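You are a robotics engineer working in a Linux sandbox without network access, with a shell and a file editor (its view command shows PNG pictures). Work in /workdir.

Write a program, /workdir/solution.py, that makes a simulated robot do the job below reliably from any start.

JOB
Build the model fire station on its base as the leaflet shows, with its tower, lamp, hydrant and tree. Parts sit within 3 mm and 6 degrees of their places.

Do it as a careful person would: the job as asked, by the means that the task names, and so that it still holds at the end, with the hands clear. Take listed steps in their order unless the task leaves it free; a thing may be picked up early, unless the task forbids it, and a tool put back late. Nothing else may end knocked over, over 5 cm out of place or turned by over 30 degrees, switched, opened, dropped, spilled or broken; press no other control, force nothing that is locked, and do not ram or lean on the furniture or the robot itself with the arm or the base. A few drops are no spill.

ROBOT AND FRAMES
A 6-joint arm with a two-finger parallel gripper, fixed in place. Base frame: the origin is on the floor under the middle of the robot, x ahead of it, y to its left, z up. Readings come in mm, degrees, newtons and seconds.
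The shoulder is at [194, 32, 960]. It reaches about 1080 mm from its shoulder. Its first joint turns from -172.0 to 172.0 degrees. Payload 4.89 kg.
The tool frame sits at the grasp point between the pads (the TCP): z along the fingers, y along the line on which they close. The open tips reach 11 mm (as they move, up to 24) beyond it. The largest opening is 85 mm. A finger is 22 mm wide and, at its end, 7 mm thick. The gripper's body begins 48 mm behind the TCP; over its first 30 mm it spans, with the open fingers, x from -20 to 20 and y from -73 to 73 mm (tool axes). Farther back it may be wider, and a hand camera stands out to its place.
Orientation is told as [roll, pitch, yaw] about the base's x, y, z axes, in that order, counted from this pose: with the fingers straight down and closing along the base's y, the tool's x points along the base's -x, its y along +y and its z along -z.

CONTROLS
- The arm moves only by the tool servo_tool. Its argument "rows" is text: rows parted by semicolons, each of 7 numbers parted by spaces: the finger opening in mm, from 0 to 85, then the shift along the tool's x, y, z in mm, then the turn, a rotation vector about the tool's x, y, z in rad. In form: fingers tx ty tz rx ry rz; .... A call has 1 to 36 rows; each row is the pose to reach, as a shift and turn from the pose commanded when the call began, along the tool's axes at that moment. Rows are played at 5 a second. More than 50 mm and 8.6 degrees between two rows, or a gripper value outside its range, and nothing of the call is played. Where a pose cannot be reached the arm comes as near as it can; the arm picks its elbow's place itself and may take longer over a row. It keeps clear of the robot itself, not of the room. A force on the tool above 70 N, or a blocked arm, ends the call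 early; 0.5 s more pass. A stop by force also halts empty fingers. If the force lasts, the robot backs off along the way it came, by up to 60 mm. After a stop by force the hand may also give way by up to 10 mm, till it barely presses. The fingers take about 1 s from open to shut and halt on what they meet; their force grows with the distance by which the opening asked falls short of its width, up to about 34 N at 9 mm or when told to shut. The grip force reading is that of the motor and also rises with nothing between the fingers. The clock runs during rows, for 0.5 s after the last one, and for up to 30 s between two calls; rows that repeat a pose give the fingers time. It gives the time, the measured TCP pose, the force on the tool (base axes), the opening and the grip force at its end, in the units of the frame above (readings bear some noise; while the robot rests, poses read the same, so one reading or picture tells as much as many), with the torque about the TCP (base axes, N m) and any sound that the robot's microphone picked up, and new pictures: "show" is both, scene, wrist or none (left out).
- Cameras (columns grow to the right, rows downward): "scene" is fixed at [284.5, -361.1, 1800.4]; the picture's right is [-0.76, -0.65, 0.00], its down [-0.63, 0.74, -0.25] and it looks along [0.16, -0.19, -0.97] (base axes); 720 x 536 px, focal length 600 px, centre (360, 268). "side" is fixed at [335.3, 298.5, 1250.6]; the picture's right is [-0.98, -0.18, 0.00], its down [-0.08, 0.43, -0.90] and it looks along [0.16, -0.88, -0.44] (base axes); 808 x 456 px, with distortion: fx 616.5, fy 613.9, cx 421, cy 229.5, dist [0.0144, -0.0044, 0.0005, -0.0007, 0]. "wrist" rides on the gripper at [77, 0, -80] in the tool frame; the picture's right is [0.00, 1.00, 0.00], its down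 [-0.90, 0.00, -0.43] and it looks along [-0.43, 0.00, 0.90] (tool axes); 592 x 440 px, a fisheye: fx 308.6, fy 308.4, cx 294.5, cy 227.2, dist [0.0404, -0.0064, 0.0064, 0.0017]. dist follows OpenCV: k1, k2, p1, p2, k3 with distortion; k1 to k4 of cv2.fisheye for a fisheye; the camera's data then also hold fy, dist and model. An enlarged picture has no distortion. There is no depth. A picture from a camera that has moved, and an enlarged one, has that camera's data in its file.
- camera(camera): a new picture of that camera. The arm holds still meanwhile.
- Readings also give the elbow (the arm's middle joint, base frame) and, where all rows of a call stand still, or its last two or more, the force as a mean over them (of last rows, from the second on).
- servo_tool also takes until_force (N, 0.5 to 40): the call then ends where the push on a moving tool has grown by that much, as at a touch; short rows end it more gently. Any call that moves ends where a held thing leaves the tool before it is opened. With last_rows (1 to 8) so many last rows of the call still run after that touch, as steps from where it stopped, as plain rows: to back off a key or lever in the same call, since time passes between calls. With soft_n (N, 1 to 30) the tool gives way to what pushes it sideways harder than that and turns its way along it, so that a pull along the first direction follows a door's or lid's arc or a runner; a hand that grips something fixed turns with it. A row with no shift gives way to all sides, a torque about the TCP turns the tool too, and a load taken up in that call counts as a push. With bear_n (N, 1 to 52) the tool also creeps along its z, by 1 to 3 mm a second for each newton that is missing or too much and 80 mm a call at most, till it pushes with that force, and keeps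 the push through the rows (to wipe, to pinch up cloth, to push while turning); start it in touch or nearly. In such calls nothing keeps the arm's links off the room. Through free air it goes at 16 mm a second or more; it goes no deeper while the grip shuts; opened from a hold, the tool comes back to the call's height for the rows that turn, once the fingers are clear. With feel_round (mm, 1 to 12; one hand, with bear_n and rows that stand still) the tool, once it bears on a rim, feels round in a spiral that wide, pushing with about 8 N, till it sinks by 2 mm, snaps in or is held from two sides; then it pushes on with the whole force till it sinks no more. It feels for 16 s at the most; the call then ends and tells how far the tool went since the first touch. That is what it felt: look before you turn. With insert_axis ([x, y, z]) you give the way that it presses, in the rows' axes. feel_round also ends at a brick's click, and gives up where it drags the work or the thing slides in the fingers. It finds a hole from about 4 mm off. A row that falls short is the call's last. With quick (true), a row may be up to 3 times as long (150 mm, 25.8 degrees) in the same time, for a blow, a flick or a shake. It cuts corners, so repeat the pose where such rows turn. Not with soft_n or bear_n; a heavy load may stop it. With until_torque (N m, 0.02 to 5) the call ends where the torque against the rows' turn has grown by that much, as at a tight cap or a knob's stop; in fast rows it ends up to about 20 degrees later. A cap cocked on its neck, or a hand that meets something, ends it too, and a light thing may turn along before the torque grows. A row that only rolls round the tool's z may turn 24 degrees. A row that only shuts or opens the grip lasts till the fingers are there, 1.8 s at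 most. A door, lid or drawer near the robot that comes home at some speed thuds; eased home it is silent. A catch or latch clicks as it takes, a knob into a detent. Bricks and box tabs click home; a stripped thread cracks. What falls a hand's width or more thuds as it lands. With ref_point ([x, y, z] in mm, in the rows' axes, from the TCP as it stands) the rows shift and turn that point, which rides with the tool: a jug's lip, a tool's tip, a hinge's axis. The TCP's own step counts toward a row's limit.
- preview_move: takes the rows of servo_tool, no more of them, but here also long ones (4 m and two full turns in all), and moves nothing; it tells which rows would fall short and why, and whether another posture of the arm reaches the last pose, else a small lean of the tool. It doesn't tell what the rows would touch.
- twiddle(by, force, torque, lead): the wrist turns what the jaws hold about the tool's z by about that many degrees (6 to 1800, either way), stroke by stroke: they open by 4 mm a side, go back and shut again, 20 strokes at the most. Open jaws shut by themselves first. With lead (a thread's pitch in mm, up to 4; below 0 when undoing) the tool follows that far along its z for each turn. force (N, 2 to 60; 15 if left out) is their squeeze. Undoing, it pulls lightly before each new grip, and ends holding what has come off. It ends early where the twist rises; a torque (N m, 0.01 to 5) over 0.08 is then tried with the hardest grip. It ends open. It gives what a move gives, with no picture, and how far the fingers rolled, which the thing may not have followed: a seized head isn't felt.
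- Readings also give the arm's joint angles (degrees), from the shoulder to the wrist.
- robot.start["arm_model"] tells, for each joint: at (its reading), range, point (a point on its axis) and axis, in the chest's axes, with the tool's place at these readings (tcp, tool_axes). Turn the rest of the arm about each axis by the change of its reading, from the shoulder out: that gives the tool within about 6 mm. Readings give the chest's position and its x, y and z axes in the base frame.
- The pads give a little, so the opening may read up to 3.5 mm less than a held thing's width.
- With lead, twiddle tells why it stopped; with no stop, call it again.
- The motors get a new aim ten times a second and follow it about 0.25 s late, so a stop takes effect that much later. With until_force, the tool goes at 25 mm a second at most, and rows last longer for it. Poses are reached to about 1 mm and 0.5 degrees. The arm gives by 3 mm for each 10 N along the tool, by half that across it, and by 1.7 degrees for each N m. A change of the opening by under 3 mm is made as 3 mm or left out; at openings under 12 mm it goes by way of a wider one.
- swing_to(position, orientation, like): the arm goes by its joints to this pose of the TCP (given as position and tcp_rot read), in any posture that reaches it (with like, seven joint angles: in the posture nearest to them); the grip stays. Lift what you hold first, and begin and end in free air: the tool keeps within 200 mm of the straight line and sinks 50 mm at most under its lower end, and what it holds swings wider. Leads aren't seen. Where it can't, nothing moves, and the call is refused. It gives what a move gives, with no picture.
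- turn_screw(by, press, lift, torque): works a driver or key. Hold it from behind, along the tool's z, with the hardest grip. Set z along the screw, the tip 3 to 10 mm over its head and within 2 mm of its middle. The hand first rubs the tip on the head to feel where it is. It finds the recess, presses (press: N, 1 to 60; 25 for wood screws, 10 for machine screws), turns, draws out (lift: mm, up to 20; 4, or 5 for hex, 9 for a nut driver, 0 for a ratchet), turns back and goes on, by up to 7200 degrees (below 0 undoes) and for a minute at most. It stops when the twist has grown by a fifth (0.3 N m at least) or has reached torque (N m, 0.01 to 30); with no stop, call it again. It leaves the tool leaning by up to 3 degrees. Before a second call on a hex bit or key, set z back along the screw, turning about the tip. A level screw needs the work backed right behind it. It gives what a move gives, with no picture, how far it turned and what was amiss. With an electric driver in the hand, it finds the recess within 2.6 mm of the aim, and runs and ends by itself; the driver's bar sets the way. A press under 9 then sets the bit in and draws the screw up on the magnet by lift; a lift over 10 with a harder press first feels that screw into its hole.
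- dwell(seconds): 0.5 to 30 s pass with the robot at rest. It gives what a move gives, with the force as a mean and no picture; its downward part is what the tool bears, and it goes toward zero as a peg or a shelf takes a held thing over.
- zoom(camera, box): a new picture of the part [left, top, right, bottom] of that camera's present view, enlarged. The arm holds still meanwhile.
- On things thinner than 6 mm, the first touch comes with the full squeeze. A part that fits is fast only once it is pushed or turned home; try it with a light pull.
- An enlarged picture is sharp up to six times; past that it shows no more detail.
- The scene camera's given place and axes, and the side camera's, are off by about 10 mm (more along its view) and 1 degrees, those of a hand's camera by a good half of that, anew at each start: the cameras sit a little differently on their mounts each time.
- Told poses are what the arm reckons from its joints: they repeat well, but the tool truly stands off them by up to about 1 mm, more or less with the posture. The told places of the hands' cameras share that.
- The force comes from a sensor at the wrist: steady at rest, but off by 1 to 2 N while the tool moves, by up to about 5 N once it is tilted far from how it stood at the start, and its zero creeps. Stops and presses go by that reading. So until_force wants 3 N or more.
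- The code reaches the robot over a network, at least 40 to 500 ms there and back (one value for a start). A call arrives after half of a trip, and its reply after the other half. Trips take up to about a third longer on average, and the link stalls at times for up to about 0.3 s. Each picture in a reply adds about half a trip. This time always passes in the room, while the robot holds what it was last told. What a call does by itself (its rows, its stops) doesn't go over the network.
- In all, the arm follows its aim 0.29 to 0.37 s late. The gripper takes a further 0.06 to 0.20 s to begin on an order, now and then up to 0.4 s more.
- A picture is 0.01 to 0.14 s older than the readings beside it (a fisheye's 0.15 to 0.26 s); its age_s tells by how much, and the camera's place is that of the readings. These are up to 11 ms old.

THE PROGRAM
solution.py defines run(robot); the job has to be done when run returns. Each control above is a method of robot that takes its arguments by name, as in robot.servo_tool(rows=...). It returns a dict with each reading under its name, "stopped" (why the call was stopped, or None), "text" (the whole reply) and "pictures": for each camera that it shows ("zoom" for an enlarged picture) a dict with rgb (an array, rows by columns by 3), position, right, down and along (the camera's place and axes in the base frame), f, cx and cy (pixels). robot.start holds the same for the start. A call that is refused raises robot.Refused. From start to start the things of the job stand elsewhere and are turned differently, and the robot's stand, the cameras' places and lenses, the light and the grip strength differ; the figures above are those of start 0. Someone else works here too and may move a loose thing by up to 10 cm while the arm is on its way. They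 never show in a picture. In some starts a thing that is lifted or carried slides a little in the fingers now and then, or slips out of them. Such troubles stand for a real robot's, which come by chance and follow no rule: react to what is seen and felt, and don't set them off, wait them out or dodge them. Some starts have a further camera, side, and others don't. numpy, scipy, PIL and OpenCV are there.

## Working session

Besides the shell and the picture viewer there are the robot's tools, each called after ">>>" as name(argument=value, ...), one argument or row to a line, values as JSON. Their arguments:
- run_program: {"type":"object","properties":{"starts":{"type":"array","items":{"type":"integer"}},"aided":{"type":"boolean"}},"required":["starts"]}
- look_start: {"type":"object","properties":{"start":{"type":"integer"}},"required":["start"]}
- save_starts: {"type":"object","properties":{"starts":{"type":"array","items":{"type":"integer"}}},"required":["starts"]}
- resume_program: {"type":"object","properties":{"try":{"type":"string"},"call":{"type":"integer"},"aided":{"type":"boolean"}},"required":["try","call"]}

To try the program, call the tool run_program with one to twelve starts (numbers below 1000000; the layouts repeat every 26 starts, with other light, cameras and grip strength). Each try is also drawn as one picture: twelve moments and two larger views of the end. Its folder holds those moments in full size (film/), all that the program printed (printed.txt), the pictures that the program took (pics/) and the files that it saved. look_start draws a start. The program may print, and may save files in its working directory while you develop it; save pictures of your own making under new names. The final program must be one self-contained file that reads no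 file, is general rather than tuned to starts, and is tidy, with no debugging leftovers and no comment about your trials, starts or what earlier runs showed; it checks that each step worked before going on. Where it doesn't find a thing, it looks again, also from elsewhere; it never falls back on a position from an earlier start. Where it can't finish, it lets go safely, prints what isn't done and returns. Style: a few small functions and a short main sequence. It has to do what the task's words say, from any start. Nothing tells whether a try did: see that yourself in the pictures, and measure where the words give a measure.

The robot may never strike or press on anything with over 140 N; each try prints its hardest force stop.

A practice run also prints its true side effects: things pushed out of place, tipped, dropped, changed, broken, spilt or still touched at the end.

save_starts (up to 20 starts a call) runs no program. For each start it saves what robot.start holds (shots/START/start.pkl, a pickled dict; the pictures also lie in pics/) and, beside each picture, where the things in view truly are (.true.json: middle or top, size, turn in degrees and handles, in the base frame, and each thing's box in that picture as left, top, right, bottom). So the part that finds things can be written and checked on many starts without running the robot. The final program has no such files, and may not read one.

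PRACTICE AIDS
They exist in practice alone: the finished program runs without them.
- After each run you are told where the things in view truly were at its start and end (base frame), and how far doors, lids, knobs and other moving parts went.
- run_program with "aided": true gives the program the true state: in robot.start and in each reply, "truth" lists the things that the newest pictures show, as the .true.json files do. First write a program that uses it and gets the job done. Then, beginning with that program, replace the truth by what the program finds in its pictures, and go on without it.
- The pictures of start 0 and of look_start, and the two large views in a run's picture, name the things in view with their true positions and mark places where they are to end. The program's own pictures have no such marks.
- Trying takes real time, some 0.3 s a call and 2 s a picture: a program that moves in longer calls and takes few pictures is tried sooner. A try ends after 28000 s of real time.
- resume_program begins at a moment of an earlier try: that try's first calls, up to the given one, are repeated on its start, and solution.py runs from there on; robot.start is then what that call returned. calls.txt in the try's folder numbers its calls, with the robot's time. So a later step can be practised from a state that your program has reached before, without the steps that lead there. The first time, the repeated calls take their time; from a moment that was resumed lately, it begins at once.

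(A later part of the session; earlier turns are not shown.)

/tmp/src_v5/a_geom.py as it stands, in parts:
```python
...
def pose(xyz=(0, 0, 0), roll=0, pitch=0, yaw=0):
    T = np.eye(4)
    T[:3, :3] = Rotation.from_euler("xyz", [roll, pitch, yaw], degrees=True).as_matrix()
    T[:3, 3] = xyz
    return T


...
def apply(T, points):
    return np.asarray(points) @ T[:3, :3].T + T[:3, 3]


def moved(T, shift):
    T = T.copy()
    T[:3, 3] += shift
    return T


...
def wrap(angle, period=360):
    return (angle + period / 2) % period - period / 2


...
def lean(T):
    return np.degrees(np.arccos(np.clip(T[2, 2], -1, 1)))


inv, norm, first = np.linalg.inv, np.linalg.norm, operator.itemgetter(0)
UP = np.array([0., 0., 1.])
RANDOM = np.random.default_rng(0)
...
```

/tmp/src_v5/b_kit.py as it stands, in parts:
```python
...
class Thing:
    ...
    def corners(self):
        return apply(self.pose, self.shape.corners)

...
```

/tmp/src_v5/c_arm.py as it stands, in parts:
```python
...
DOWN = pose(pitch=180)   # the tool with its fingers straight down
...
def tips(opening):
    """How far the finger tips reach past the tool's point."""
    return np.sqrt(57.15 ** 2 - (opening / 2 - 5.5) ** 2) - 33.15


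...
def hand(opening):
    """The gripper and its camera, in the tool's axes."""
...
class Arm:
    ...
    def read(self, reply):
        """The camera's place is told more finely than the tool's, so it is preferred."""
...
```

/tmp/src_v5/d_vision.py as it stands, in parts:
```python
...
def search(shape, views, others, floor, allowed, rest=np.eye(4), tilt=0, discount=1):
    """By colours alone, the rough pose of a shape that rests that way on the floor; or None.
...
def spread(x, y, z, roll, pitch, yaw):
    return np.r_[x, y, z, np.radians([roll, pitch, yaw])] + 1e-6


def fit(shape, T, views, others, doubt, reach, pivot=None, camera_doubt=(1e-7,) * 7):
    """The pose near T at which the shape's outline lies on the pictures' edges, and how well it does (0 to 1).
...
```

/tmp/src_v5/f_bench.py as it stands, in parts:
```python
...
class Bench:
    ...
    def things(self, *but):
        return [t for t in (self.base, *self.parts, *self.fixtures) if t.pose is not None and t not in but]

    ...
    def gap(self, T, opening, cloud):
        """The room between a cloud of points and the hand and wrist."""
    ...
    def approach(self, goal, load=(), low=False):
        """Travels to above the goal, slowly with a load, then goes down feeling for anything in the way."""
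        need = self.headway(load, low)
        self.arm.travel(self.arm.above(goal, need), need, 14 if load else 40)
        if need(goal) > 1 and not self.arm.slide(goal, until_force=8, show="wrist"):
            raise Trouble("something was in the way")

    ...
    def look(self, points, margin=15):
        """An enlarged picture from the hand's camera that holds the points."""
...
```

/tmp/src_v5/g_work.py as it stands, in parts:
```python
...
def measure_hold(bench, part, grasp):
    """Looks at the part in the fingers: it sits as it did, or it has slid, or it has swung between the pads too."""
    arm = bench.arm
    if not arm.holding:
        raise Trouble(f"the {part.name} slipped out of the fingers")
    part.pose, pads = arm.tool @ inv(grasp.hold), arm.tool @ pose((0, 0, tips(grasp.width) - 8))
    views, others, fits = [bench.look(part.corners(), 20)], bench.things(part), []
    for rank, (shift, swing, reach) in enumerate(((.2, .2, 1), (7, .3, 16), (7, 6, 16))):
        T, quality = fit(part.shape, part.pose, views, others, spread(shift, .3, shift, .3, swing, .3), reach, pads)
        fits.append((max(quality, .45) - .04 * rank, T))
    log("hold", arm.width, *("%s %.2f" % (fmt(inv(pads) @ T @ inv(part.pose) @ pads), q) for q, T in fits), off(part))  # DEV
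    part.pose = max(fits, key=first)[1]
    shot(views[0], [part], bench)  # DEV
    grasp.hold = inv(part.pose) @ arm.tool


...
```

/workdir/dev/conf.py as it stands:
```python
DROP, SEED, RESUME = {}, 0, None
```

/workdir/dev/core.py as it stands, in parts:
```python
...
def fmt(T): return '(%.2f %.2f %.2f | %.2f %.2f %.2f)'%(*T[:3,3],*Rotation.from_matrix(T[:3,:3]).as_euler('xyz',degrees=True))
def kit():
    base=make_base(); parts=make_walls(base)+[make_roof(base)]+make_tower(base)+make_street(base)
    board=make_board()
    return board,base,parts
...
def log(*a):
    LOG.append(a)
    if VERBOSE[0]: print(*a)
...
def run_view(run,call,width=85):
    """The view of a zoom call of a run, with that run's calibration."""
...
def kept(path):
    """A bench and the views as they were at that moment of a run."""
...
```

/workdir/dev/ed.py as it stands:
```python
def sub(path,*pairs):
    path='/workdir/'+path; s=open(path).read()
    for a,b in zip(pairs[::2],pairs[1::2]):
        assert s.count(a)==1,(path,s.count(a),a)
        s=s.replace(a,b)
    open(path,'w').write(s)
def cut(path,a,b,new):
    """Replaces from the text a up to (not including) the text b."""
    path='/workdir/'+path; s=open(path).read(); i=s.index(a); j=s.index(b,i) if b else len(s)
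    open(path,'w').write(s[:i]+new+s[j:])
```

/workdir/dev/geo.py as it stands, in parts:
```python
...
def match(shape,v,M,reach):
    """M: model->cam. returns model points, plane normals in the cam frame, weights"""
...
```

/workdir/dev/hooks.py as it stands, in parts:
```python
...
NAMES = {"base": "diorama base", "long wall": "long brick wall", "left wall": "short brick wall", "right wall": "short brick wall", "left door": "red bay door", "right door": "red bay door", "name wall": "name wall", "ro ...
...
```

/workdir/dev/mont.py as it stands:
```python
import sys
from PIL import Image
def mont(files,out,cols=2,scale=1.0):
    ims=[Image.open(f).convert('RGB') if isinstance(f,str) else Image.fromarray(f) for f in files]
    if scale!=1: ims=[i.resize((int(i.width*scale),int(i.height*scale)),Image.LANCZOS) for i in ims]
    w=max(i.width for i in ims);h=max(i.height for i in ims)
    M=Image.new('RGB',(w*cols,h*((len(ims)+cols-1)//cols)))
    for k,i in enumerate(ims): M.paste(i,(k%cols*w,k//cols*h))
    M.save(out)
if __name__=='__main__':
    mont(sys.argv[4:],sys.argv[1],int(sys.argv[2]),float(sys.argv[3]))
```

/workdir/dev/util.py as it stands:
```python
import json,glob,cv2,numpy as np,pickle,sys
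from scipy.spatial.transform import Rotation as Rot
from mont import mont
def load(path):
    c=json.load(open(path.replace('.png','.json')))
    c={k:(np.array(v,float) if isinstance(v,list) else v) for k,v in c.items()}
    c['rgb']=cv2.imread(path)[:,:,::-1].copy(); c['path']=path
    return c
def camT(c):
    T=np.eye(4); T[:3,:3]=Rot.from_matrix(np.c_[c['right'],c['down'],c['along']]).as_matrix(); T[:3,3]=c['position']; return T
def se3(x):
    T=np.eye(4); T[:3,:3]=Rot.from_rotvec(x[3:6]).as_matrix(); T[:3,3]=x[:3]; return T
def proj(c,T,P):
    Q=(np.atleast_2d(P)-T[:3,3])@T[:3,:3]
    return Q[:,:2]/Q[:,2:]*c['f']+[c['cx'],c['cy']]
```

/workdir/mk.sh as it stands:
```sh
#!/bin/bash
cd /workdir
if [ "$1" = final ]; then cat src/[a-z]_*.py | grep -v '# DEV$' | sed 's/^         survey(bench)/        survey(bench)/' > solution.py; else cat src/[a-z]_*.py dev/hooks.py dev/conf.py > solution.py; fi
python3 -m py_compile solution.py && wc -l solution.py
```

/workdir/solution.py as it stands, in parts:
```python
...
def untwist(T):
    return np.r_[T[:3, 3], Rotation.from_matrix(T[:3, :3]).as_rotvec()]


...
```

View /workdir/runs/035_start265/film.png

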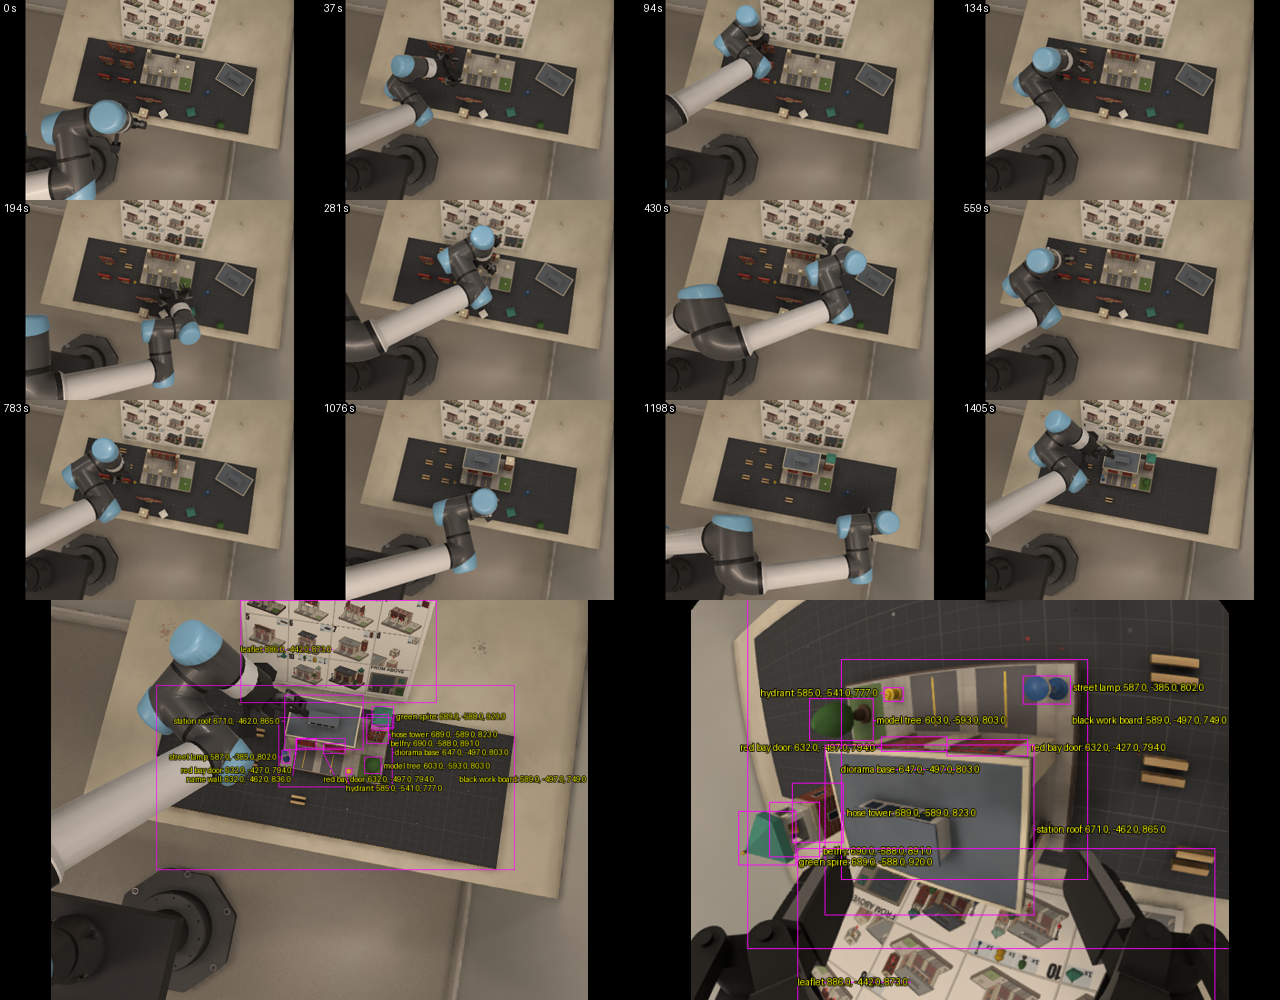

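```bash
cd /workdir/dev && cat core.py && cat > t16.py <<'E'
from core import *
b,by,views,d=kept('../runs/035_start265/k0077.pkl')
d0=pickle.load(open('../runs/035_start265/k0077.pkl','rb'))
for n,(T,bu) in d0['poses'].items(): print(n, None if T is None else fmt(T), bu)
p=by['left wall']; p.pose=None
hold=pose((0,0,75.95),180,0,180)
arm=b.arm
arm.aim=arm.tool=pose((643.9,-296.7,842.6),-.1,-.3,-90)@DOWN
goal=moved(pose((670.92,-391.75,767.89))@hold,(p.depth+24)*UP)
rows=[]
def play(poses,**o): rows.extend(poses); return True
arm.play=play
load=[apply(inv(hold),p.shape.skin)]
b.approach(goal,load,True)
cloud=b.cloud(b.things())
for k,T in enumerate(rows): print(k+1,fmt(T@inv(DOWN)),'load gap %.1f'%cloud.query(apply(T,load[0]))[0].min(),'hand gap %.1f'%b.gap(T,6,cloud))
pickle.dump((arm.aim,rows),open('/tmp/rows265.pkl','wb'))
E
python3 t16.py
```

```text
import glob,os,sys,time
os.environ['OMP_NUM_THREADS']='1'
exec(compile(''.join(open(f).read() for f in sorted(glob.glob('/workdir/src/[a-x]_*.py'))),'sol','exec'))
from util import load,mont,pickle
from types import SimpleNamespace as NS
def mkview(c,X=(np.eye(4),1),gain=1.,width=85):
    M=twist(np.r_[76.8,0,-79.2,0,0,0]); M[:3,:3]=Rotation.from_matrix(np.c_[[0,1,0],[-.9026,0,-.4305],[-.4305,0,.9026]]).as_matrix()
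    v=View(c,NS(width=width,tool=camera_pose(c)@inv(M)),gain,*X); v.rgb=c['rgb']; return v
def draw(v,items,others=(),scale=1):
    im=cv2.resize(np.uint8(np.clip(getattr(v,'rgb',v.image),0,255)),None,fx=scale,fy=scale,interpolation=cv2.INTER_CUBIC)
    for sh,T in items:
        P=apply(T,sh.outline(apply(inv(T),v.eye))[0]); P=P[v.shows(P,others)]
        for p in v.pixels(P): cv2.circle(im,tuple(np.round(((p+.5)*scale-.5)*16).astype(int)),12,(0,255,0),-1,cv2.LINE_AA,4)
    return im
def fmt(T): return '(%.2f %.2f %.2f | %.2f %.2f %.2f)'%(*T[:3,3],*Rotation.from_matrix(T[:3,:3]).as_euler('xyz',degrees=True))
def kit():
    base=make_base(); parts=make_walls(base)+[make_roof(base)]+make_tower(base)+make_street(base)
    board=make_board()
    return board,base,parts
def zooms(run): return sorted(glob.glob(f'/workdir/runs/{run}/pics/*zoom.png'),key=lambda f:int(os.path.basename(f).split('_')[0]))
RUNS=['015_start%d'%s for s in (0,16,17,21,22,92,123,20)]
import json
exec(open('/workdir/dev/hooks.py').read().split('def fmt')[0])
def truth(run,first=True):
    out={}
    for l in open(f'/workdir/runs/{run}/replies.txt'):
        for t in json.loads(l).get('truth') or []: out[t['name'],tuple(t['centre'])]=t
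    return list(out.values())
def err(p,T,tr):
    c=apply(T,p.shape.middle-(3*UP if p.name=='spire' else 0)); t=min([t for t in tr if t['name']==NAMES[p.name]],key=lambda t:norm(t['centre']-c))
    return '%-10s d=%-18s yaw %5.1f tilt %4.1f/%-2d'%(p.name,(c-t['centre']).round(1),wrap(heading(T)-t['yaw'],p.period)*(p.period>15),lean(T),t['tilt']),norm(c-t['centre'])
LOG=[]; VERBOSE=[False]
def log(*a):
    LOG.append(a)
    if VERBOSE[0]: print(*a)
def off(p): return ''
def shot(*a): pass
def keep(*a): pass
import re
def run_view(run,call,width=85):
    """The view of a zoom call of a run, with that run's calibration."""
    calls=[int(l.split()[0]) for l in open(f'/workdir/runs/{run}/calls.txt') if 'zoom' in l]
    l=[l for l in open(f'/workdir/runs/{run}/log.txt') if 'calibrated' in l][-1]
    v=[float(x) for x in re.findall(r'-?\d+\.\d+',l.split('calibrated')[1])]
    Z=zooms(run)
    if run not in GAIN:
        ims=[load(z)['rgb'] for z in Z[:4]]; g=balance(ims); px=np.vstack([i.reshape(-1,3) for i in ims])*g
        dark=px[(px.max(1)<90)&(px.max(1)>30)&(np.ptp(px,axis=1)<14)]; GAIN[run]=g*52/np.median(dark,axis=0)
        for l in open(f'/workdir/runs/{run}/log.txt'):
            if ' gain ' in l: GAIN[run]=np.array([float(x) for x in re.findall(r'\d+\.\d*',l.split('gain')[1])])
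    return mkview(load(Z[calls.index(call)]),(pose(v[:3],*v[3:6]),v[6]),GAIN[run],width)
GAIN={}
START=pickle.load(open('/workdir/shots/1/start.pkl','rb'))
BENCH=[]
def kept(path):
    """A bench and the views as they were at that moment of a run."""
    d=pickle.load(open(path,'rb'))
    if not BENCH: BENCH.append(Bench(NS(start=START)))
    b=BENCH[0]; b.board.pose=d['board']; b.fixtures=[b.fixtures[0]]+[make_holder(T) for T in d['holders']]; b.fixtures[0].pose=d['board']
    b.arm.shoulder=d.get('shoulder',b.arm.shoulder)
    by={t.name:t for t in [b.base]+b.parts}
    for n,(T,built) in d['poses'].items(): by[n].pose,by[n].built=T,built
    views=[]
    for V in d['views']:
        v=View.__new__(View); v.pose,v.f,v.centre,v.hand=V['pose'],V['f'],V['centre'],(hand(85),V['tool']); v.image=np.float32(cv2.imdecode(V['png'],1)); views.append(v)
    return b,by,views,d
base (646.89 -496.76 748.09 | 0.00 -0.00 -89.96) True
long wall (709.16 -461.63 768.24 | 0.04 -0.05 -90.02) True
left wall None False
right wall (644.18 -196.69 747.89 | -0.00 0.00 89.99) False
left door (567.11 -296.57 747.83 | 0.00 -0.00 90.15) False
right door (567.05 -196.82 747.85 | -0.00 -0.00 89.93) False
name wall (494.46 -431.79 747.69 | -0.00 -0.00 -89.96) False
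roof (676.26 -828.35 747.93 | 0.00 0.00 -112.14) False
tower (421.25 -424.68 747.70 | 0.00 -0.00 84.51) False
belfry (438.39 -513.75 747.78 | 0.00 -0.00 132.54) False
spire (474.59 -644.62 747.73 | 0.00 0.00 113.04) False
tree (433.52 -787.00 747.91 | -0.00 0.00 11.59) False
hydrant (569.13 -344.70 747.92 | 0.00 0.00 -17.00) False
lamp (579.49 -700.57 747.95 | 0.00 -0.00 -129.86) False
1 (643.90 -296.70 854.95 | -0.10 -0.30 -90.00) load gap 20.1 hand gap 20.0
2 (643.90 -296.70 854.95 | -0.10 -0.30 -90.00) load gap 20.1 hand gap 20.0
3 (645.37 -300.85 854.94 | -0.12 -0.28 -85.93) load gap 20.1 hand gap 20.0
4 (646.81 -305.01 854.93 | -0.13 -0.26 -81.86) load gap 20.0 hand gap 20.0
5 (648.23 -309.19 860.88 | -0.14 -0.23 -77.80) load gap 26.0 hand gap 20.0
6 (649.63 -313.38 863.16 | -0.15 -0.21 -73.73) load gap 28.3 hand gap 20.0
7 (651.01 -317.58 867.60 | -0.16 -0.19 -69.66) load gap 32.7 hand gap 20.0
8 (652.36 -321.80 872.60 | -0.16 -0.17 -65.59) load gap 35.0 hand gap 20.0
9 (653.69 -326.04 882.44 | -0.16 -0.14 -61.53) load gap 37.7 hand gap 20.0
10 (655.00 -330.29 885.39 | -0.16 -0.12 -57.46) load gap 37.4 hand gap 20.0
11 (655.43 -331.73 899.64 | -0.16 -0.12 -56.08) load gap 36.2 hand gap 20.0
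12 (655.55 -332.11 913.89 | -0.16 -0.11 -55.71) load gap 35.9 hand gap 20.0
13 (655.66 -332.49 928.14 | -0.16 -0.11 -55.35) load gap 35.5 hand gap 20.0
14 (655.78 -332.87 942.39 | -0.16 -0.11 -54.99) load gap 38.6 hand gap 20.0
15 (657.07 -337.22 947.40 | -0.15 -0.09 -50.85) load gap 37.5 hand gap 20.0
16 (658.32 -341.51 947.41 | -0.15 -0.07 -46.78) load gap 34.5 hand gap 20.0
17 (659.54 -345.81 947.42 | -0.14 -0.06 -42.71) load gap 31.7 hand gap 20.0
18 (660.73 -350.12 947.68 | -0.13 -0.04 -38.64) load gap 29.4 hand gap 20.0
19 (661.91 -354.45 947.82 | -0.12 -0.03 -34.58) load gap 27.4 hand gap 20.0
20 (663.06 -358.79 947.83 | -0.11 -0.02 -30.51) load gap 25.5 hand gap 20.0
21 (664.19 -363.14 951.07 | -0.09 -0.01 -26.44) load gap 26.5 hand gap 20.0
22 (665.29 -367.50 951.07 | -0.08 -0.00 -22.37) load gap 25.2 hand gap 20.0
23 (666.37 -371.88 953.24 | -0.06 0.00 -18.31) load gap 26.4 hand gap 20.0
24 (667.42 -376.28 953.24 | -0.05 0.01 -14.24) load gap 25.9 hand gap 20.0
25 (668.45 -380.68 953.24 | -0.03 0.01 -10.17) load gap 24.8 hand gap 20.0
26 (669.46 -385.10 953.24 | -0.02 0.01 -6.10) load gap 22.6 hand gap 20.0
27 (670.44 -389.53 953.24 | -0.01 0.00 -2.03) load gap 22.1 hand gap 20.0
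28 (670.92 -391.75 953.24 | 0.00 -0.00 -0.00) load gap 22.6 hand gap 20.0
29 (670.92 -391.75 953.24 | 0.00 -0.00 -0.00) load gap 22.6 hand gap 20.0
30 (670.92 -391.75 953.24 | 0.00 -0.00 -0.00) load gap 22.6 hand gap 20.0
31 (670.92 -391.75 953.24 | 0.00 -0.00 -0.00) load gap 22.6 hand gap 20.0
32 (645.59 -302.64 849.43 | -0.11 -0.28 -84.37) load gap 14.5 hand gap 20.0
33 (647.28 -308.58 856.25 | -0.12 -0.26 -78.75) load gap 21.3 hand gap 20.0
34 (648.97 -314.52 863.08 | -0.12 -0.24 -73.12) load gap 28.2 hand gap 20.0
35 (650.65 -320.46 869.91 | -0.12 -0.22 -67.50) load gap 33.4 hand gap 20.0
36 (652.34 -326.40 876.74 | -0.12 -0.19 -61.87) load gap 36.4 hand gap 20.0
37 (654.03 -332.34 883.57 | -0.12 -0.17 -56.25) load gap 35.9 hand gap 20.0
38 (655.72 -338.28 890.39 | -0.12 -0.15 -50.62) load gap 31.0 hand gap 20.0
39 (657.41 -344.23 897.22 | -0.11 -0.13 -45.00) load gap 25.7 hand gap 20.0
40 (659.10 -350.17 904.05 | -0.10 -0.11 -39.37) load gap 20.3 hand gap 20.0
41 (660.79 -356.11 910.88 | -0.09 -0.09 -33.75) load gap 15.1 hand gap 20.0
42 (662.48 -362.05 917.70 | -0.08 -0.07 -28.12) load gap 10.4 hand gap 20.0
43 (664.16 -367.99 924.53 | -0.07 -0.05 -22.50) load gap 5.9 hand gap 20.0
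44 (665.85 -373.93 931.36 | -0.05 -0.04 -16.87) load gap 6.2 hand gap 20.0
45 (667.54 -379.87 938.18 | -0.04 -0.02 -11.25) load gap 10.9 hand gap 20.0
46 (669.23 -385.81 945.01 | -0.02 -0.01 -5.62) load gap 15.2 hand gap 20.0
47 (670.92 -391.75 951.84 | 0.00 0.00 -0.00) load gap 21.3 hand gap 20.0
48 (670.92 -391.75 951.84 | 0.00 0.00 -0.00) load gap 21.3 hand gap 20.0
```

```bash
cd /workdir/dev && python3 - <<'E'
from core import *
aim,rows=pickle.load(open('/tmp/rows265.pkl','rb'))
r=";".join(" ".join(f"{v:.5f}" for v in (0,*untwist(inv(aim)@T))) for T in rows[:31])
open('/workdir/solution.py','w').write(f'''
def run(robot):
    r = robot.servo_tool(rows={r!r}, show="wrist")
    print(r["stopped"], r["position"], r["grip_width"], r["grasp_force"], r["clock"])
    print([(t["centre"], t["tilt"]) for t in r["truth"] if "short" in t["name"]])
''')
E
```

```text
(no output)
```

>>> resume_program(
  try="035_start265",
  call=63,
  aided=true,
)

```text
start 265: the program ran to its end; ended at 167 s after 1 calls; force stops 0; side effects: none; picture: runs/036_start265/film.png
truly, at the start (base frame, mm): diorama base middle [647.0, -497.0, 803.0], turned -90.0 degrees; long brick wall middle [719.0, -252.0, 790.0], turned -90.0 degrees; short brick wall middle [644.0, -297.0, 790.0], turned -90.0 degrees; short brick wall middle [644.0, -197.0, 790.0], turned -90.0 degrees; red bay door middle [567.0, -297.0, 774.0], turned -90.0 degrees; red bay door middle [567.0, -197.0, 774.0], turned -90.0 degrees; name wall middle [494.0, -432.0, 764.0], turned -90.0 degrees; station roof middle [676.0, -829.0, 761.0], turned -112.0 degrees; hose tower middle [421.0, -425.0, 803.0], turned -6.0 degrees; belfry middle [438.0, -514.0, 767.0], turned -138.0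 degrees; green spire middle [474.0, -645.0, 765.0], turned -157.0 degrees; street lamp middle [579.0, -701.0, 782.0], turned -60.0 degrees; hydrant middle [569.0, -345.0, 757.0], turned 7.0 degrees; model tree middle [433.0, -787.0, 783.0], turned 178.0 degrees; black work board middle [589.0, -497.0, 749.0], turned -90.0 degrees
truly, at the end (base frame, mm): diorama base middle [647.0, -497.0, 803.0], turned -90.0 degrees; long brick wall middle [710.0, -462.0, 810.0], turned -90.0 degrees; short brick wall middle [649.0, -313.0, 801.0], turned -73.0 degrees; short brick wall middle [644.0, -197.0, 790.0], turned -90.0 degrees; red bay door middle [567.0, -297.0, 774.0], turned -90.0 degrees; red bay door middle [567.0, -197.0, 774.0], turned -90.0 degrees; name wall middle [494.0, -432.0, 764.0], turned -90.0 degrees; station roof middle [676.0, -829.0, 761.0], turned -112.0 degrees; hose tower middle [421.0, -425.0, 803.0], turned -6.0 degrees; belfry middle [438.0, -514.0, 767.0], turned -138.0 degrees; green spire middle [474.0, -645.0, 765.0], turned -157.0 degrees; street lamp middle [579.0, -701.0, 782.0], turned -60.0 degrees; hydrant middle [569.0, -345.0, 757.0], turned 7.0 degrees; model tree middle [433.0, -787.0, 783.0], turned 178.0 degrees; black work board middle [589.0, -497.0, 749.0], turned -90.0 degrees; leaflet middle [886.0, -442.0, 873.0], turned -88.0 degrees
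stopped in row 11: the held thing left the tool; the commanded pose is now the measured one [654.7, -330.0, 886.1] 0.0 29.9 166.6
[([649.0, -313.0, 801.0], 0), ([644.0, -197.0, 790.0], 0)]
```

```bash
cd /workdir && ./mk.sh && cat dev/util.py && ls runs/035_start265/pics | head -20 && cat runs/035_start265/pics/030_zoom.json && echo && cat runs/035_start265/pics/031_wrist.json && head -12 runs/035_start265/calls.txt
```

```text
1434 solution.py
import json,glob,cv2,numpy as np,pickle,sys
from scipy.spatial.transform import Rotation as Rot
from mont import mont
def load(path):
    c=json.load(open(path.replace('.png','.json')))
    c={k:(np.array(v,float) if isinstance(v,list) else v) for k,v in c.items()}
    c['rgb']=cv2.imread(path)[:,:,::-1].copy(); c['path']=path
    return c
def camT(c):
    T=np.eye(4); T[:3,:3]=Rot.from_matrix(np.c_[c['right'],c['down'],c['along']]).as_matrix(); T[:3,3]=c['position']; return T
def se3(x):
    T=np.eye(4); T[:3,:3]=Rot.from_rotvec(x[3:6]).as_matrix(); T[:3,3]=x[:3]; return T
def proj(c,T,P):
    Q=(np.atleast_2d(P)-T[:3,3])@T[:3,:3]
    return Q[:,:2]/Q[:,2:]*c['f']+[c['cx'],c['cy']]
000_scene.json
000_scene.png
000_side.json
000_side.png
000_wrist.json
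000_wrist.png
001_scene.json
001_scene.png
002_wrist.json
002_wrist.png
003_zoom.json
003_zoom.png
004_wrist.json
004_wrist.png
006_zoom.json
006_zoom.png
007_wrist.json
007_wrist.png
008_zoom.json
008_zoom.png
{"position": [850.3, -225.1, 963.2], "right": [0.2241, -0.9746, 0.0006], "down": [-0.6828, -0.1566, 0.7136], "along": [-0.6954, -0.1604, -0.7005], "f": 592.6, "cx": 326.5, "cy": 408.8, "age_s": 0.187}
{"position": [698.3, -358.7, 1117.7], "right": [0.1056, -0.9944, -0.0012], "down": [-0.9897, -0.1053, 0.0964], "along": [-0.096, -0.0089, -0.9954], "f": 308.6, "cx": 294.5, "cy": 227.2, "fy": 308.4, "dist": [0.0404, -0.0064, 0.0064, 0.0017], "model": "fisheye", "age_s": 0.182}1 0.5 s camera
2 5.2 s servo_tool
3 5.4 s zoom
4 8.2 s servo_tool
5 8.4 s zoom
6 11.2 s servo_tool
7 11.4 s zoom
8 14.3 s servo_tool
9 14.4 s zoom
10 19.2 s servo_tool
11 19.3 s zoom
12 23.0 s servo_tool
```

```bash
cd /workdir/dev && cat > t17.py <<'E'
# collects in-hand measurements of recorded runs
from core import *
board,base,parts=kit(); by={p.name:p for p in parts}
num=lambda s:[float(x) for x in re.findall(r'-?\d+\.\d*',s)]
out=[]
for run in sorted(os.listdir('../runs')):
    f=f'../runs/{run}/log.txt'
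    if not os.path.exists(f) or not os.path.isdir(f'../runs/{run}/pics') or int(run[:3])<22: continue
    L=open(f).read().split('\n')
    if not any('calibrated' in l for l in L): continue
    R={r['n']:r for r in map(json.loads,open(f'../runs/{run}/replies.txt'))}
    state=None;cnt=0
    for l in L:
        m=re.match(r'\[(\d+) \d+\] (\S+)',l)
        if not m: continue
        n,kind=int(m[1]),m[2]
        if kind=='plan' and 'inf' not in l:
            name=l.split('plan ')[1].split(' cost')[0]; v=num(l.split('cost')[1]); hold=pose(v[1:4],*v[4:7]); state='planned'
        elif kind=='gripped': state='gripped'; width=num(l.split('gripped')[1])[0]
        elif kind=='measure' and state=='gripped': state='held'; n0=n; seq=[]
        elif kind=='hold' and state=='held' and 'TRUE-est' in l:
            d=num(l.split('TRUE-est')[1]); tilt=int(l.split('tilt')[-1])
            if not seq:
                if norm(d)<2.6 and tilt%90==0 and RANDOM.random()>.06: state=None; continue
                out.append(dict(run=run,name=name,hold=hold,n0=n0,width=width,seq=seq,t0=R[n0]['truth'])); cnt+=1
            seq.append((n,R[n]['truth']))
    if cnt: print(run,cnt,end='; ')
pickle.dump(out,open('/tmp/holds.pkl','wb')); print(len(out))
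E
python3 t17.py
cat > t18.py <<'E'
# the in-hand fit on recorded cases
from core import *
board,base,parts=kit(); by={p.name:p for p in parts}
def true(p,T,tr):
    c=apply(T,p.shape.middle); t=min([t for t in tr if t['name']==NAMES[p.name]],key=lambda t:norm(t['centre']-c)); return np.array(t['centre'])-c,t['tilt']
E=[]
for c in pickle.load(open('/tmp/holds.pkl','rb')):
    if len(sys.argv)>1 and not re.search(sys.argv[1],c['run']+c['name']): continue
    p=by[c['name']]
    try: v=run_view(c['run'],c['n0'],c['width'])
    except Exception as e: continue
    tool=v.hand[1]; T,q=fit(p.shape,tool@inv(c['hold']),[v],[],spread(1,1,.5,.5,.5,1),3)
    d0,_=true(p,T,c['t0'])
    if norm(d0)>5: continue
    g=NS(hold=inv(T)@tool,width=c['width'])
    for n,tr in c['seq']:
        v=run_view(c['run'],n,c['width']); tool=v.hand[1]; before=tool@inv(g.hold)
        b=NS(arm=NS(holding=True,tool=tool,width=c['width']),look=lambda *a:v,things=lambda *a:[])
        measure_hold(b,p,g); d,tilt=true(p,p.pose,tr); slid=true(p,before,tr)[0]-d0
        e,a=norm(d-d0),abs(abs(wrap(lean(p.pose),180))-abs(wrap(tilt,180))); E.append((e,a))
        if norm(slid)>2.5 or tilt%90 or e>1.5 or a>1:
            print('%-13s %3d %-10s lean %2.0f slid %-19s tilt %3d | est tilt %5.1f err %-17s'%(c['run'],n,p.name,180-lean(tool),(slid@tool[:3,:3]).round(1),tilt,lean(p.pose),((d-d0)@tool[:3,:3]).round(1)),'<<<'*(e>1.6 or a>1.2))
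E=np.array(E); print(len(E),'mean',E.mean(0).round(2),'bad',np.sum((E[:,0]>1.6)|(E[:,1]>1.2)))
E
time python3 t18.py
```

```text
023_start104 4; 023_start19 6; 023_start53 4; 023_start9 3; 024_start4 3; 024_start7 6; 032_start10 5; 032_start12 6; 032_start13 6; 032_start141 1; 035_start262 4; 035_start263 3; 035_start265 5; 035_start274 4; 035_start275 4; 035_start277 2; 035_start278 3; 035_start283 1; 035_start284 4; 035_start285 2; 76Traceback (most recent call last):
  File "/workdir/dev/t18.py", line 22, in <module>
    print('%-13s %3d %-10s lean %2.0f slid %-19s tilt %3d | est tilt %5.1f err %-17s'%(c['run'],n,p.name,180-lean(tool),(slid@tool[:3,:3]).round(1),tilt,lean(p.pose),((d-d0)@tool[:3,:3]).round(1)),'<<<'*(e>1.6 or a>1.2))
                                                                                                                                                                                                     ~~~~~^^~~~~~~~~~~~~~~~
TypeError: can't multiply sequence by non-int of type 'numpy.bool'

real	0m1.889s
user	0m1.711s
sys	0m0.120s
```

```bash
cd /workdir/dev && sed -i "s/'<<<'\*(e>1.6 or a>1.2)/'<<<'*bool(e>1.6 or a>1.2)/" t18.py && time python3 t18.py
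```

```text
023_start104  329 hydrant    lean 23 slid [-0.8  0.9  0.1]    tilt   1 | est tilt   0.4 err [-0.9  1.   0.1]  
023_start19    60 left wall  lean  0 slid [0.5 0.2 6.2]       tilt   0 | est tilt   0.2 err [0.7 0.2 0.2]     
023_start19   196 name wall  lean  0 slid [ 0.1 -0.5 10.4]    tilt   1 | est tilt   0.2 err [-0.1 -0.7 -0. ]  
023_start19   253 tower      lean 23 slid [-0.5  0.   0.2]    tilt   1 | est tilt   0.8 err [-0.5  0.1  0.3]  
023_start19   355 hydrant    lean 22 slid [-0.2 -0.1  0.2]    tilt   1 | est tilt   0.3 err [-0.3 -0.   0.2]  
023_start53   164 right door lean  0 slid [0.1 0.2 0.5]       tilt   1 | est tilt   0.2 err [0.1 0.2 0.4]     
023_start53   574 hydrant    lean 22 slid [0.  0.5 0.4]       tilt   1 | est tilt   0.3 err [0.1 0.5 0.4]     
023_start9     61 left wall  lean  1 slid [-0.3  0.8 -0.1]    tilt   1 | est tilt   0.7 err [-0.1  0.9 -0.2]  
023_start9    326 hydrant    lean 22 slid [-0.7 -0.1 -0.1]    tilt   1 | est tilt   0.3 err [-0.7 -0.2 -0.1]  
024_start4     63 long wall  lean 13 slid [ 0.3 -0.6  0.5]    tilt   1 | est tilt   0.7 err [ 0.3 -0.6  0.4]  
024_start7     91 left wall  lean  1 slid [-0.5  0.6  6. ]    tilt   0 | est tilt   0.4 err [-0.3  0.6 -0.4]  
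024_start7    167 right wall lean  1 slid [ 0.1 -0.6  1.3]    tilt   1 | est tilt   0.7 err [ 0.1 -0.6  1.4]  
024_start7    330 name wall  lean  1 slid [ 0.3 -0.2  0.1]    tilt   1 | est tilt   0.3 err [ 0.3 -0.2  0.1]  
024_start7    355 name wall  lean  1 slid [-0.1  0.3  2.9]    tilt   1 | est tilt   0.5 err [ 0.2  0.3 -0. ]  
024_start7    378 name wall  lean  0 slid [-0.3  0.6 -0.2]    tilt   1 | est tilt   0.5 err [-0.3  0.5 -0.2]  
024_start7    468 name wall  lean  1 slid [-1.   0.2 -0.1]    tilt   1 | est tilt   0.6 err [-1.   0.2 -0.1]  
032_start10   358 left door  lean  0 slid [-0.7  0.1  0.3]    tilt   1 | est tilt   0.6 err [-0.6  0.1  0.3]  
032_start10   690 spire      lean  0 slid [-0.3  0.5 -0.9]    tilt   1 | est tilt   0.3 err [-0.4  0.5 -0.9]  
032_start10   802 hydrant    lean 38 slid [-0.4 -0.1  0.1]    tilt   2 | est tilt   0.2 err [-0.4 -0.1  0.2]  <<<
032_start10   855 lamp       lean  1 slid [-0.3  0.9 -0.4]    tilt   1 | est tilt   0.4 err [-0.3  0.9 -0.4]  
032_start12   330 right door lean  1 slid [ 0.4  0.4 -0.2]    tilt   1 | est tilt   0.2 err [ 0.4  0.4 -0.2]  
032_start12   908 hydrant    lean 12 slid [-0.3  0.9 -0.3]    tilt   1 | est tilt   0.1 err [-0.4  1.  -0.3]  
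032_start13   444 left door  lean 12 slid [-0.4  0.3  3.8]    tilt   1 | est tilt   0.5 err [-0.8  0.3  0.3]  
032_start13   451 left door  lean 12 slid [-0.9  0.2  0.3]    tilt   1 | est tilt   0.3 err [-0.9  0.3  0.3]  
032_start13   457 left door  lean 11 slid [-1.   0.1  0.8]    tilt   1 | est tilt   0.3 err [-1.   0.1  0.8]  
032_start13   467 left door  lean 11 slid [ 0.1  0.7 -0.3]    tilt   1 | est tilt   0.2 err [ 0.1  0.6 -0.3]  
032_start13   841 right door lean  0 slid [-0.6 -0.   0.4]    tilt   1 | est tilt   0.7 err [-0.6 -0.   0.4]  
032_start13   850 right door lean  1 slid [-0.6 -0.6  0.3]    tilt   1 | est tilt   0.8 err [-0.5 -0.6  0.2]  
032_start13   857 right door lean  1 slid [0.1 0.  0. ]       tilt   1 | est tilt   0.7 err [ 0.1  0.1 -0. ]  
032_start13   866 right door lean  0 slid [-0.  -0.8  3.1]    tilt   0 | est tilt   0.6 err [-0.3 -0.8 -0.5]  
032_start13   870 right door lean  1 slid [-0.2 -0.7  0.4]    tilt   1 | est tilt   1.0 err [-0.2 -0.7  0.4]  
032_start13   1124 roof       lean 22 slid [ 2.  -0.6  4.8]    tilt   1 | est tilt   0.8 err [ 0.1 -0.7 -1.7]  <<<
035_start262  341 hydrant    lean 12 slid [-0.5 -0.3 -0.3]    tilt   1 | est tilt   0.1 err [-0.5 -0.3 -0.3]  
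035_start263  126 left door  lean  1 slid [0.8 0.8 0.1]       tilt   1 | est tilt   0.7 err [0.8 0.8 0. ]     
035_start263  279 belfry     lean  0 slid [ 0.9 -0.1 -0.3]    tilt   1 | est tilt   0.7 err [ 1.  -0.2 -0.3]  
035_start265  180 right wall lean  0 slid [-1.5  0.5 19.6]    tilt   0 | est tilt   0.2 err [-1.7  0.4  8.6]  <<<
035_start265  192 right wall lean  0 slid [-2.6 -0.1  9. ]    tilt   1 | est tilt   0.8 err [ 1.6 -0.2 -0.8]  <<<
035_start265  205 right wall lean  0 slid [ 2.  -0.1 -1.6]    tilt   2 | est tilt   0.3 err [ 1.9  0.1 -1.7]  <<<
035_start265  216 right wall lean  0 slid [ 1.9  0.2 -1.3]    tilt   2 | est tilt   0.4 err [ 1.8  0.2 -1.2]  <<<
035_start265  310 right door lean  1 slid [-0.1 -0.6  0.3]    tilt   1 | est tilt   0.9 err [-0.1 -0.6  0.4]  
035_start265  339 name wall  lean  0 slid [ 0.5 -0.9  3. ]    tilt   4 | est tilt   0.1 err [ 0.5 -0.8  3. ]  <<<
035_start265  505 hydrant    lean 22 slid [-0.5  1.   0.7]    tilt   2 | est tilt   0.2 err [-0.5  1.   0.7]  <<<
035_start274   89 left wall  lean  0 slid [-0.3  0.8 11.4]    tilt   0 | est tilt   1.4 err [-0.4  0.9  0. ]  <<<
035_start274  119 right wall lean  0 slid [ 0.3 -0.3 -0.3]    tilt   1 | est tilt   0.6 err [ 0.5 -0.2 -0.4]  
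035_start274  443 hydrant    lean 23 slid [-0.6  0.4  0.1]    tilt   2 | est tilt   0.6 err [-0.6  0.4  0.1]  <<<
035_start275  127 left door  lean  0 slid [-0.2 -0.   4. ]    tilt   3 | est tilt   2.6 err [0.1 0.  0.1]     
035_start275  271 belfry     lean  0 slid [-2.4 -0.6 23.5]    tilt  11 | est tilt  10.4 err [-0.4 -0.9  0.1]  
035_start275  383 hydrant    lean 12 slid [ 0.2 -0.7 -0.1]    tilt   1 | est tilt   0.3 err [ 0.2 -0.7 -0.1]  
035_start277  213 roof       lean  0 slid [-0.4 -0.9  5.5]    tilt   0 | est tilt   0.3 err [-0.4 -0.9  0.5]  
035_start277  222 roof       lean  1 slid [-0.5 -0.4  2.5]    tilt   0 | est tilt   0.2 err [-0.5 -0.4 -0.1]  
035_start278  152 right door lean  0 slid [0.5 0.5 4.6]       tilt   3 | est tilt   2.5 err [0.5 0.5 0.1]     
035_start278  350 hydrant    lean 22 slid [ 1.  -0.4  0.6]    tilt   6 | est tilt   6.7 err [ 0.1 -0.4 -0. ]  
035_start278  378 lamp       lean  1 slid [ 0.2 -1.1  3. ]    tilt   0 | est tilt   0.3 err [-0.1 -1.3  0.1]  
035_start283   37 long wall  lean  0 slid [0.6 0.4 0.5]       tilt   1 | est tilt   0.3 err [0.6 0.2 0.6]     
035_start284   37 long wall  lean  0 slid [ 0.1 -0.2  0.2]    tilt   1 | est tilt   0.4 err [ 0.2 -0.3  0.2]  
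035_start284  154 right door lean  0 slid [-0.3 -0.1 -0.1]    tilt   1 | est tilt   0.2 err [-0.3 -0.  -0.1]  
035_start284  315 spire      lean 11 slid [0.3 0.4 0.6]       tilt   1 | est tilt   0.7 err [0.2 0.3 0.7]     
035_start284  341 tree       lean 30 slid [0.1 0.1 0.6]       tilt   1 | est tilt   0.1 err [-0.   0.   0.6]  
035_start285  277 tower      lean  0 slid [-0.9 -0.5  9.3]    tilt   0 | est tilt   0.1 err [ 0.2 -0.3  0.2]  
035_start285  329 spire      lean  0 slid [-0.  -0.1  1.4]    tilt   3 | est tilt   0.1 err [-0.1 -0.1  1.2]  <<<
035_start285  335 spire      lean  0 slid [-0.8 -0.3  1. ]    tilt   3 | est tilt   0.4 err [-0.2 -0.2  0.2]  <<<
90 mean [0.94 0.56] bad 12
real	0m23.271s
user	0m22.096s
sys	0m0.624s
```

```bash
cd /workdir/dev && python3 - <<'E'
from ed import *
sub('../src/g_work.py','''    part.pose, pads = arm.tool @ inv(grasp.hold), arm.tool @ pose((0, 0, tips(grasp.width) - 8))
    views, others, fits = [bench.look(part.corners(), 20)], bench.things(part), []
    for rank, (shift, swing, reach) in enumerate(((.2, .2, 1), (7, .3, 16), (7, 6, 16))):
        T, quality = fit(part.shape, part.pose, views, others, spread(shift, .3, shift, .3, swing, .3), reach, pads)
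        fits.append((max(quality, .45) - .04 * rank, T))
''','''    part.pose, tilt = arm.tool @ inv(grasp.hold), np.degrees(np.arctan(arm.tool[2, 0] / arm.tool[2, 2]))
    pads = arm.tool @ pose((0, 0, tips(grasp.width) - 8), pitch=tilt)   # z is the way that a part slides
    views, others, fits = [bench.look(part.corners(), 20)], bench.things(part), []
    for cost, drop, slide, swing, reach in ((0, 0, .2, .2, 1), (.04, 3, 7, .3, 12), (.07, 3, 7, 6, 12),
                                            (.06, 18, 7, .3, 12), (.09, 18, 7, 6, 12)):
        T, quality = fit(part.shape, moved(part.pose, drop * pads[:3, 2]), views, others,
                         spread(.2 + slide / 15, .3, slide, .3, swing, .3), reach, pads)
        fits.append((max(quality, .45) - cost, T))
''')
E
time python3 t18.py | grep -v "tilt   1 | est.*[^<]$"; awk '/^\[(19[3-9]|20[0-5]|33[6-9]|34[0-9]) /' ../runs/035_start265/log.txt | cut -c1-200; python3 - <<'E'
import json
for l in open('/workdir/runs/035_start265/replies.txt'):
    r=json.loads(l)
    if r['n'] in (201,202,203,341,342,343,344): print(r['n'], r.get('position'), r.get('tcp_rot'), r.get('ft_force'), r.get('ft_torque'), r.get('stopped'))
E
```

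```text
023_start19    60 left wall  lean  0 slid [0.5 0.2 6.2]       tilt   0 | est tilt   0.2 err [0.7 0.2 0.2]     
024_start7     91 left wall  lean  1 slid [-0.5  0.6  6. ]    tilt   0 | est tilt   0.4 err [-0.3  0.6 -0.4]  
032_start10   802 hydrant    lean 38 slid [-0.4 -0.1  0.1]    tilt   2 | est tilt   0.2 err [-0.4 -0.1  0.2]  <<<
032_start13   866 right door lean  0 slid [-0.  -0.8  3.1]    tilt   0 | est tilt   0.6 err [-0.3 -0.8 -0.5]  
032_start13   1124 roof       lean 22 slid [ 2.  -0.6  4.8]    tilt   1 | est tilt   0.8 err [ 0.1 -0.7 -1.7]  <<<
035_start265  180 right wall lean  0 slid [-1.5  0.5 19.6]    tilt   0 | est tilt   0.2 err [-1.7  0.4  8.6]  <<<
035_start265  192 right wall lean  0 slid [-2.6 -0.1  9. ]    tilt   1 | est tilt   0.8 err [ 1.6 -0.2 -0.8]  <<<
035_start265  205 right wall lean  0 slid [ 2.  -0.1 -1.6]    tilt   2 | est tilt   0.3 err [ 1.9  0.1 -1.7]  <<<
035_start265  216 right wall lean  0 slid [ 1.9  0.2 -1.3]    tilt   2 | est tilt   0.4 err [ 1.8  0.2 -1.2]  <<<
035_start265  339 name wall  lean  0 slid [ 0.5 -0.9  3. ]    tilt   4 | est tilt   0.1 err [ 0.5 -0.8  3. ]  <<<
035_start265  505 hydrant    lean 22 slid [-0.5  1.   0.7]    tilt   2 | est tilt   0.2 err [-0.5  1.   0.7]  <<<
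035_start274   89 left wall  lean  0 slid [-0.3  0.8 11.4]    tilt   0 | est tilt   1.4 err [-0.4  0.9  0. ]  <<<
035_start274  443 hydrant    lean 23 slid [-0.6  0.4  0.1]    tilt   2 | est tilt   0.6 err [-0.6  0.4  0.1]  <<<
035_start275  127 left door  lean  0 slid [-0.2 -0.   4. ]    tilt   3 | est tilt   2.6 err [0.1 0.  0.1]     
035_start275  271 belfry     lean  0 slid [-2.4 -0.6 23.5]    tilt  11 | est tilt  10.4 err [-0.4 -0.9  0.1]  
035_start277  213 roof       lean  0 slid [-0.4 -0.9  5.5]    tilt   0 | est tilt   0.3 err [-0.4 -0.9  0.5]  
035_start277  222 roof       lean  1 slid [-0.5 -0.4  2.5]    tilt   0 | est tilt   0.2 err [-0.5 -0.4 -0.1]  
035_start278  152 right door lean  0 slid [0.5 0.5 4.6]       tilt   3 | est tilt   2.5 err [0.5 0.5 0.1]     
035_start278  350 hydrant    lean 22 slid [ 1.  -0.4  0.6]    tilt   6 | est tilt   6.7 err [ 0.1 -0.4 -0. ]  
035_start278  378 lamp       lean  1 slid [ 0.2 -1.1  3. ]    tilt   0 | est tilt   0.3 err [-0.1 -1.3  0.1]  
035_start285  277 tower      lean  0 slid [-0.9 -0.5  9.3]    tilt   0 | est tilt   0.1 err [ 0.2 -0.3  0.2]  
035_start285  329 spire      lean  0 slid [-0.  -0.1  1.4]    tilt   3 | est tilt   0.1 err [-0.1 -0.1  1.2]  <<<
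035_start285  335 spire      lean  0 slid [-0.8 -0.3  1. ]    tilt   3 | est tilt   0.4 err [-0.2 -0.2  0.2]  <<<
90 mean [0.94 0.56] bad 12
[193 611] measure base (-0.11 -0.02 0.01 | 0.00 -0.00 -0.00) 0.84 TRUE-est [-0.3 -0.3  0.3] tilt 0
[201 624]   settled (0.26 0.07 88.02 | 0.01 -0.21 -0.00) [-0.1 -0.1 -0.4]
[202 626]   lower 80.5 (0.04 -0.05 80.61 | 0.04 -0.21 -0.02) [-0.2  0.1 -0.2] 5.9 ['']
[203 630]   lower 4 (0.72 -0.11 52.16 | -0.02 0.25 0.00) [ 1.6  0.6 -1.3] 5.9 ['stopped in row 14: the force on the tool']
[205 632] hold 5.9 (0.05 -0.11 0.11 | 0.17 0.01 0.00) 0.91 (-0.01 -0.12 0.25 | 0.16 0.02 0.00) 0.86 (1.73 0.05 -6.16 | 0.26 -0.22 -0.15) 0.72 TRUE-est [-1.9 -0.4  2.2] tilt 2
[339 928] hold 5.9 (0.01 0.00 0.01 | 0.00 0.00 -0.05) 0.83 (0.05 0.01 0.00 | 0.00 -0.01 -0.05) 0.78 (0.46 -0.01 -0.15 | 0.00 -0.70 -0.04) 0.73 TRUE-est [-0.2  0.7 -2.1] tilt 4
[340 928] measure base (0.18 0.05 0.05 | 0.00 -0.01 -0.01) 0.69 TRUE-est [-0.2 -0.3  0.5] tilt 0
[341 930]   settled (-0.00 0.13 35.59 | -0.03 0.11 -0.14) [-0.4  0.6  0.5]
[342 933]   lower 28.5 (-0.14 0.03 28.88 | -0.04 0.13 -0.11) [-0.7  1.1  1.3] 5.9 ['']
[343 935]   lower 4 (-0.25 -0.04 13.63 | 0.06 0.96 -0.08) [-0.1 -0.5 -4.9] 5.9 ['stopped in row 9: the force on the tool ']
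[344 937]   lower -6 (-0.17 -0.06 13.49 | -0.05 0.72 -0.06) [-0.4 -0.2  0.5] 5.9 ['stopped in row 8: the force on the tool ']
[348 943] measure name wall (0.01 0.40 0.12 | -0.03 0.00 0.03) 0.61 TRUE-est [-0.2 -0.1 11.2] tilt 2
201 [666.9, -531.3, 952.9] [-0.4, -0.4, 0.1] [-0.1, -0.1, -0.4] [0.02, -0.01, -0.03] None
202 [666.9, -531.4, 945.4] [-0.4, -0.4, 0.1] [-0.2, 0.1, -0.2] [-0.01, -0.02, -0.02] None
203 [667.9, -531.4, 917.0] [-0.5, 0.1, 0.1] [1.6, 0.6, -1.3] [-0.02, -0.01, -0.05] stopped in row 14: the force on the tool changed by as much as was asked; the commanded pose now lies on the row's line, as far along as the tool got
341 [632.7, -499.7, 893.7] [0.0, 0.3, -90.1] [-0.4, 0.6, 0.5] [-0.08, -0.07, -0.01] None
342 [632.5, -499.4, 887.1] [0.0, 0.3, -90.1] [-0.7, 1.1, 1.3] [-0.08, -0.09, 0.0] None
343 [632.5, -499.9, 871.2] [0.1, 1.1, -90.1] [-0.1, -0.5, -4.9] [0.16, -0.1, 0.01] stopped in row 9: the force on the tool changed by as much as was asked; the commanded pose now lies on the row's line, as far along as the tool got
344 [632.6, -499.9, 871.1] [-0.1, 0.9, -90.0] [-0.4, -0.2, 0.5] [0.25, -0.09, 0.01] stopped in row 8: the force on the tool changed by as much as was asked; the commanded pose now lies on the row's line, as far along as the tool gotTraceback (most recent call last):
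  File "<stdin>", line 2, in <module>
  File "/workdir/dev/ed.py", line 2, in sub
    path='/workdir/'+path; s=open(path).read()
                             ~~~~^^^^^^
FileNotFoundError: [Errno 2] No such file or directory: '/workdir/../src/g_work.py'

real	0m23.985s
user	0m23.277s
sys	0m0.594s
```

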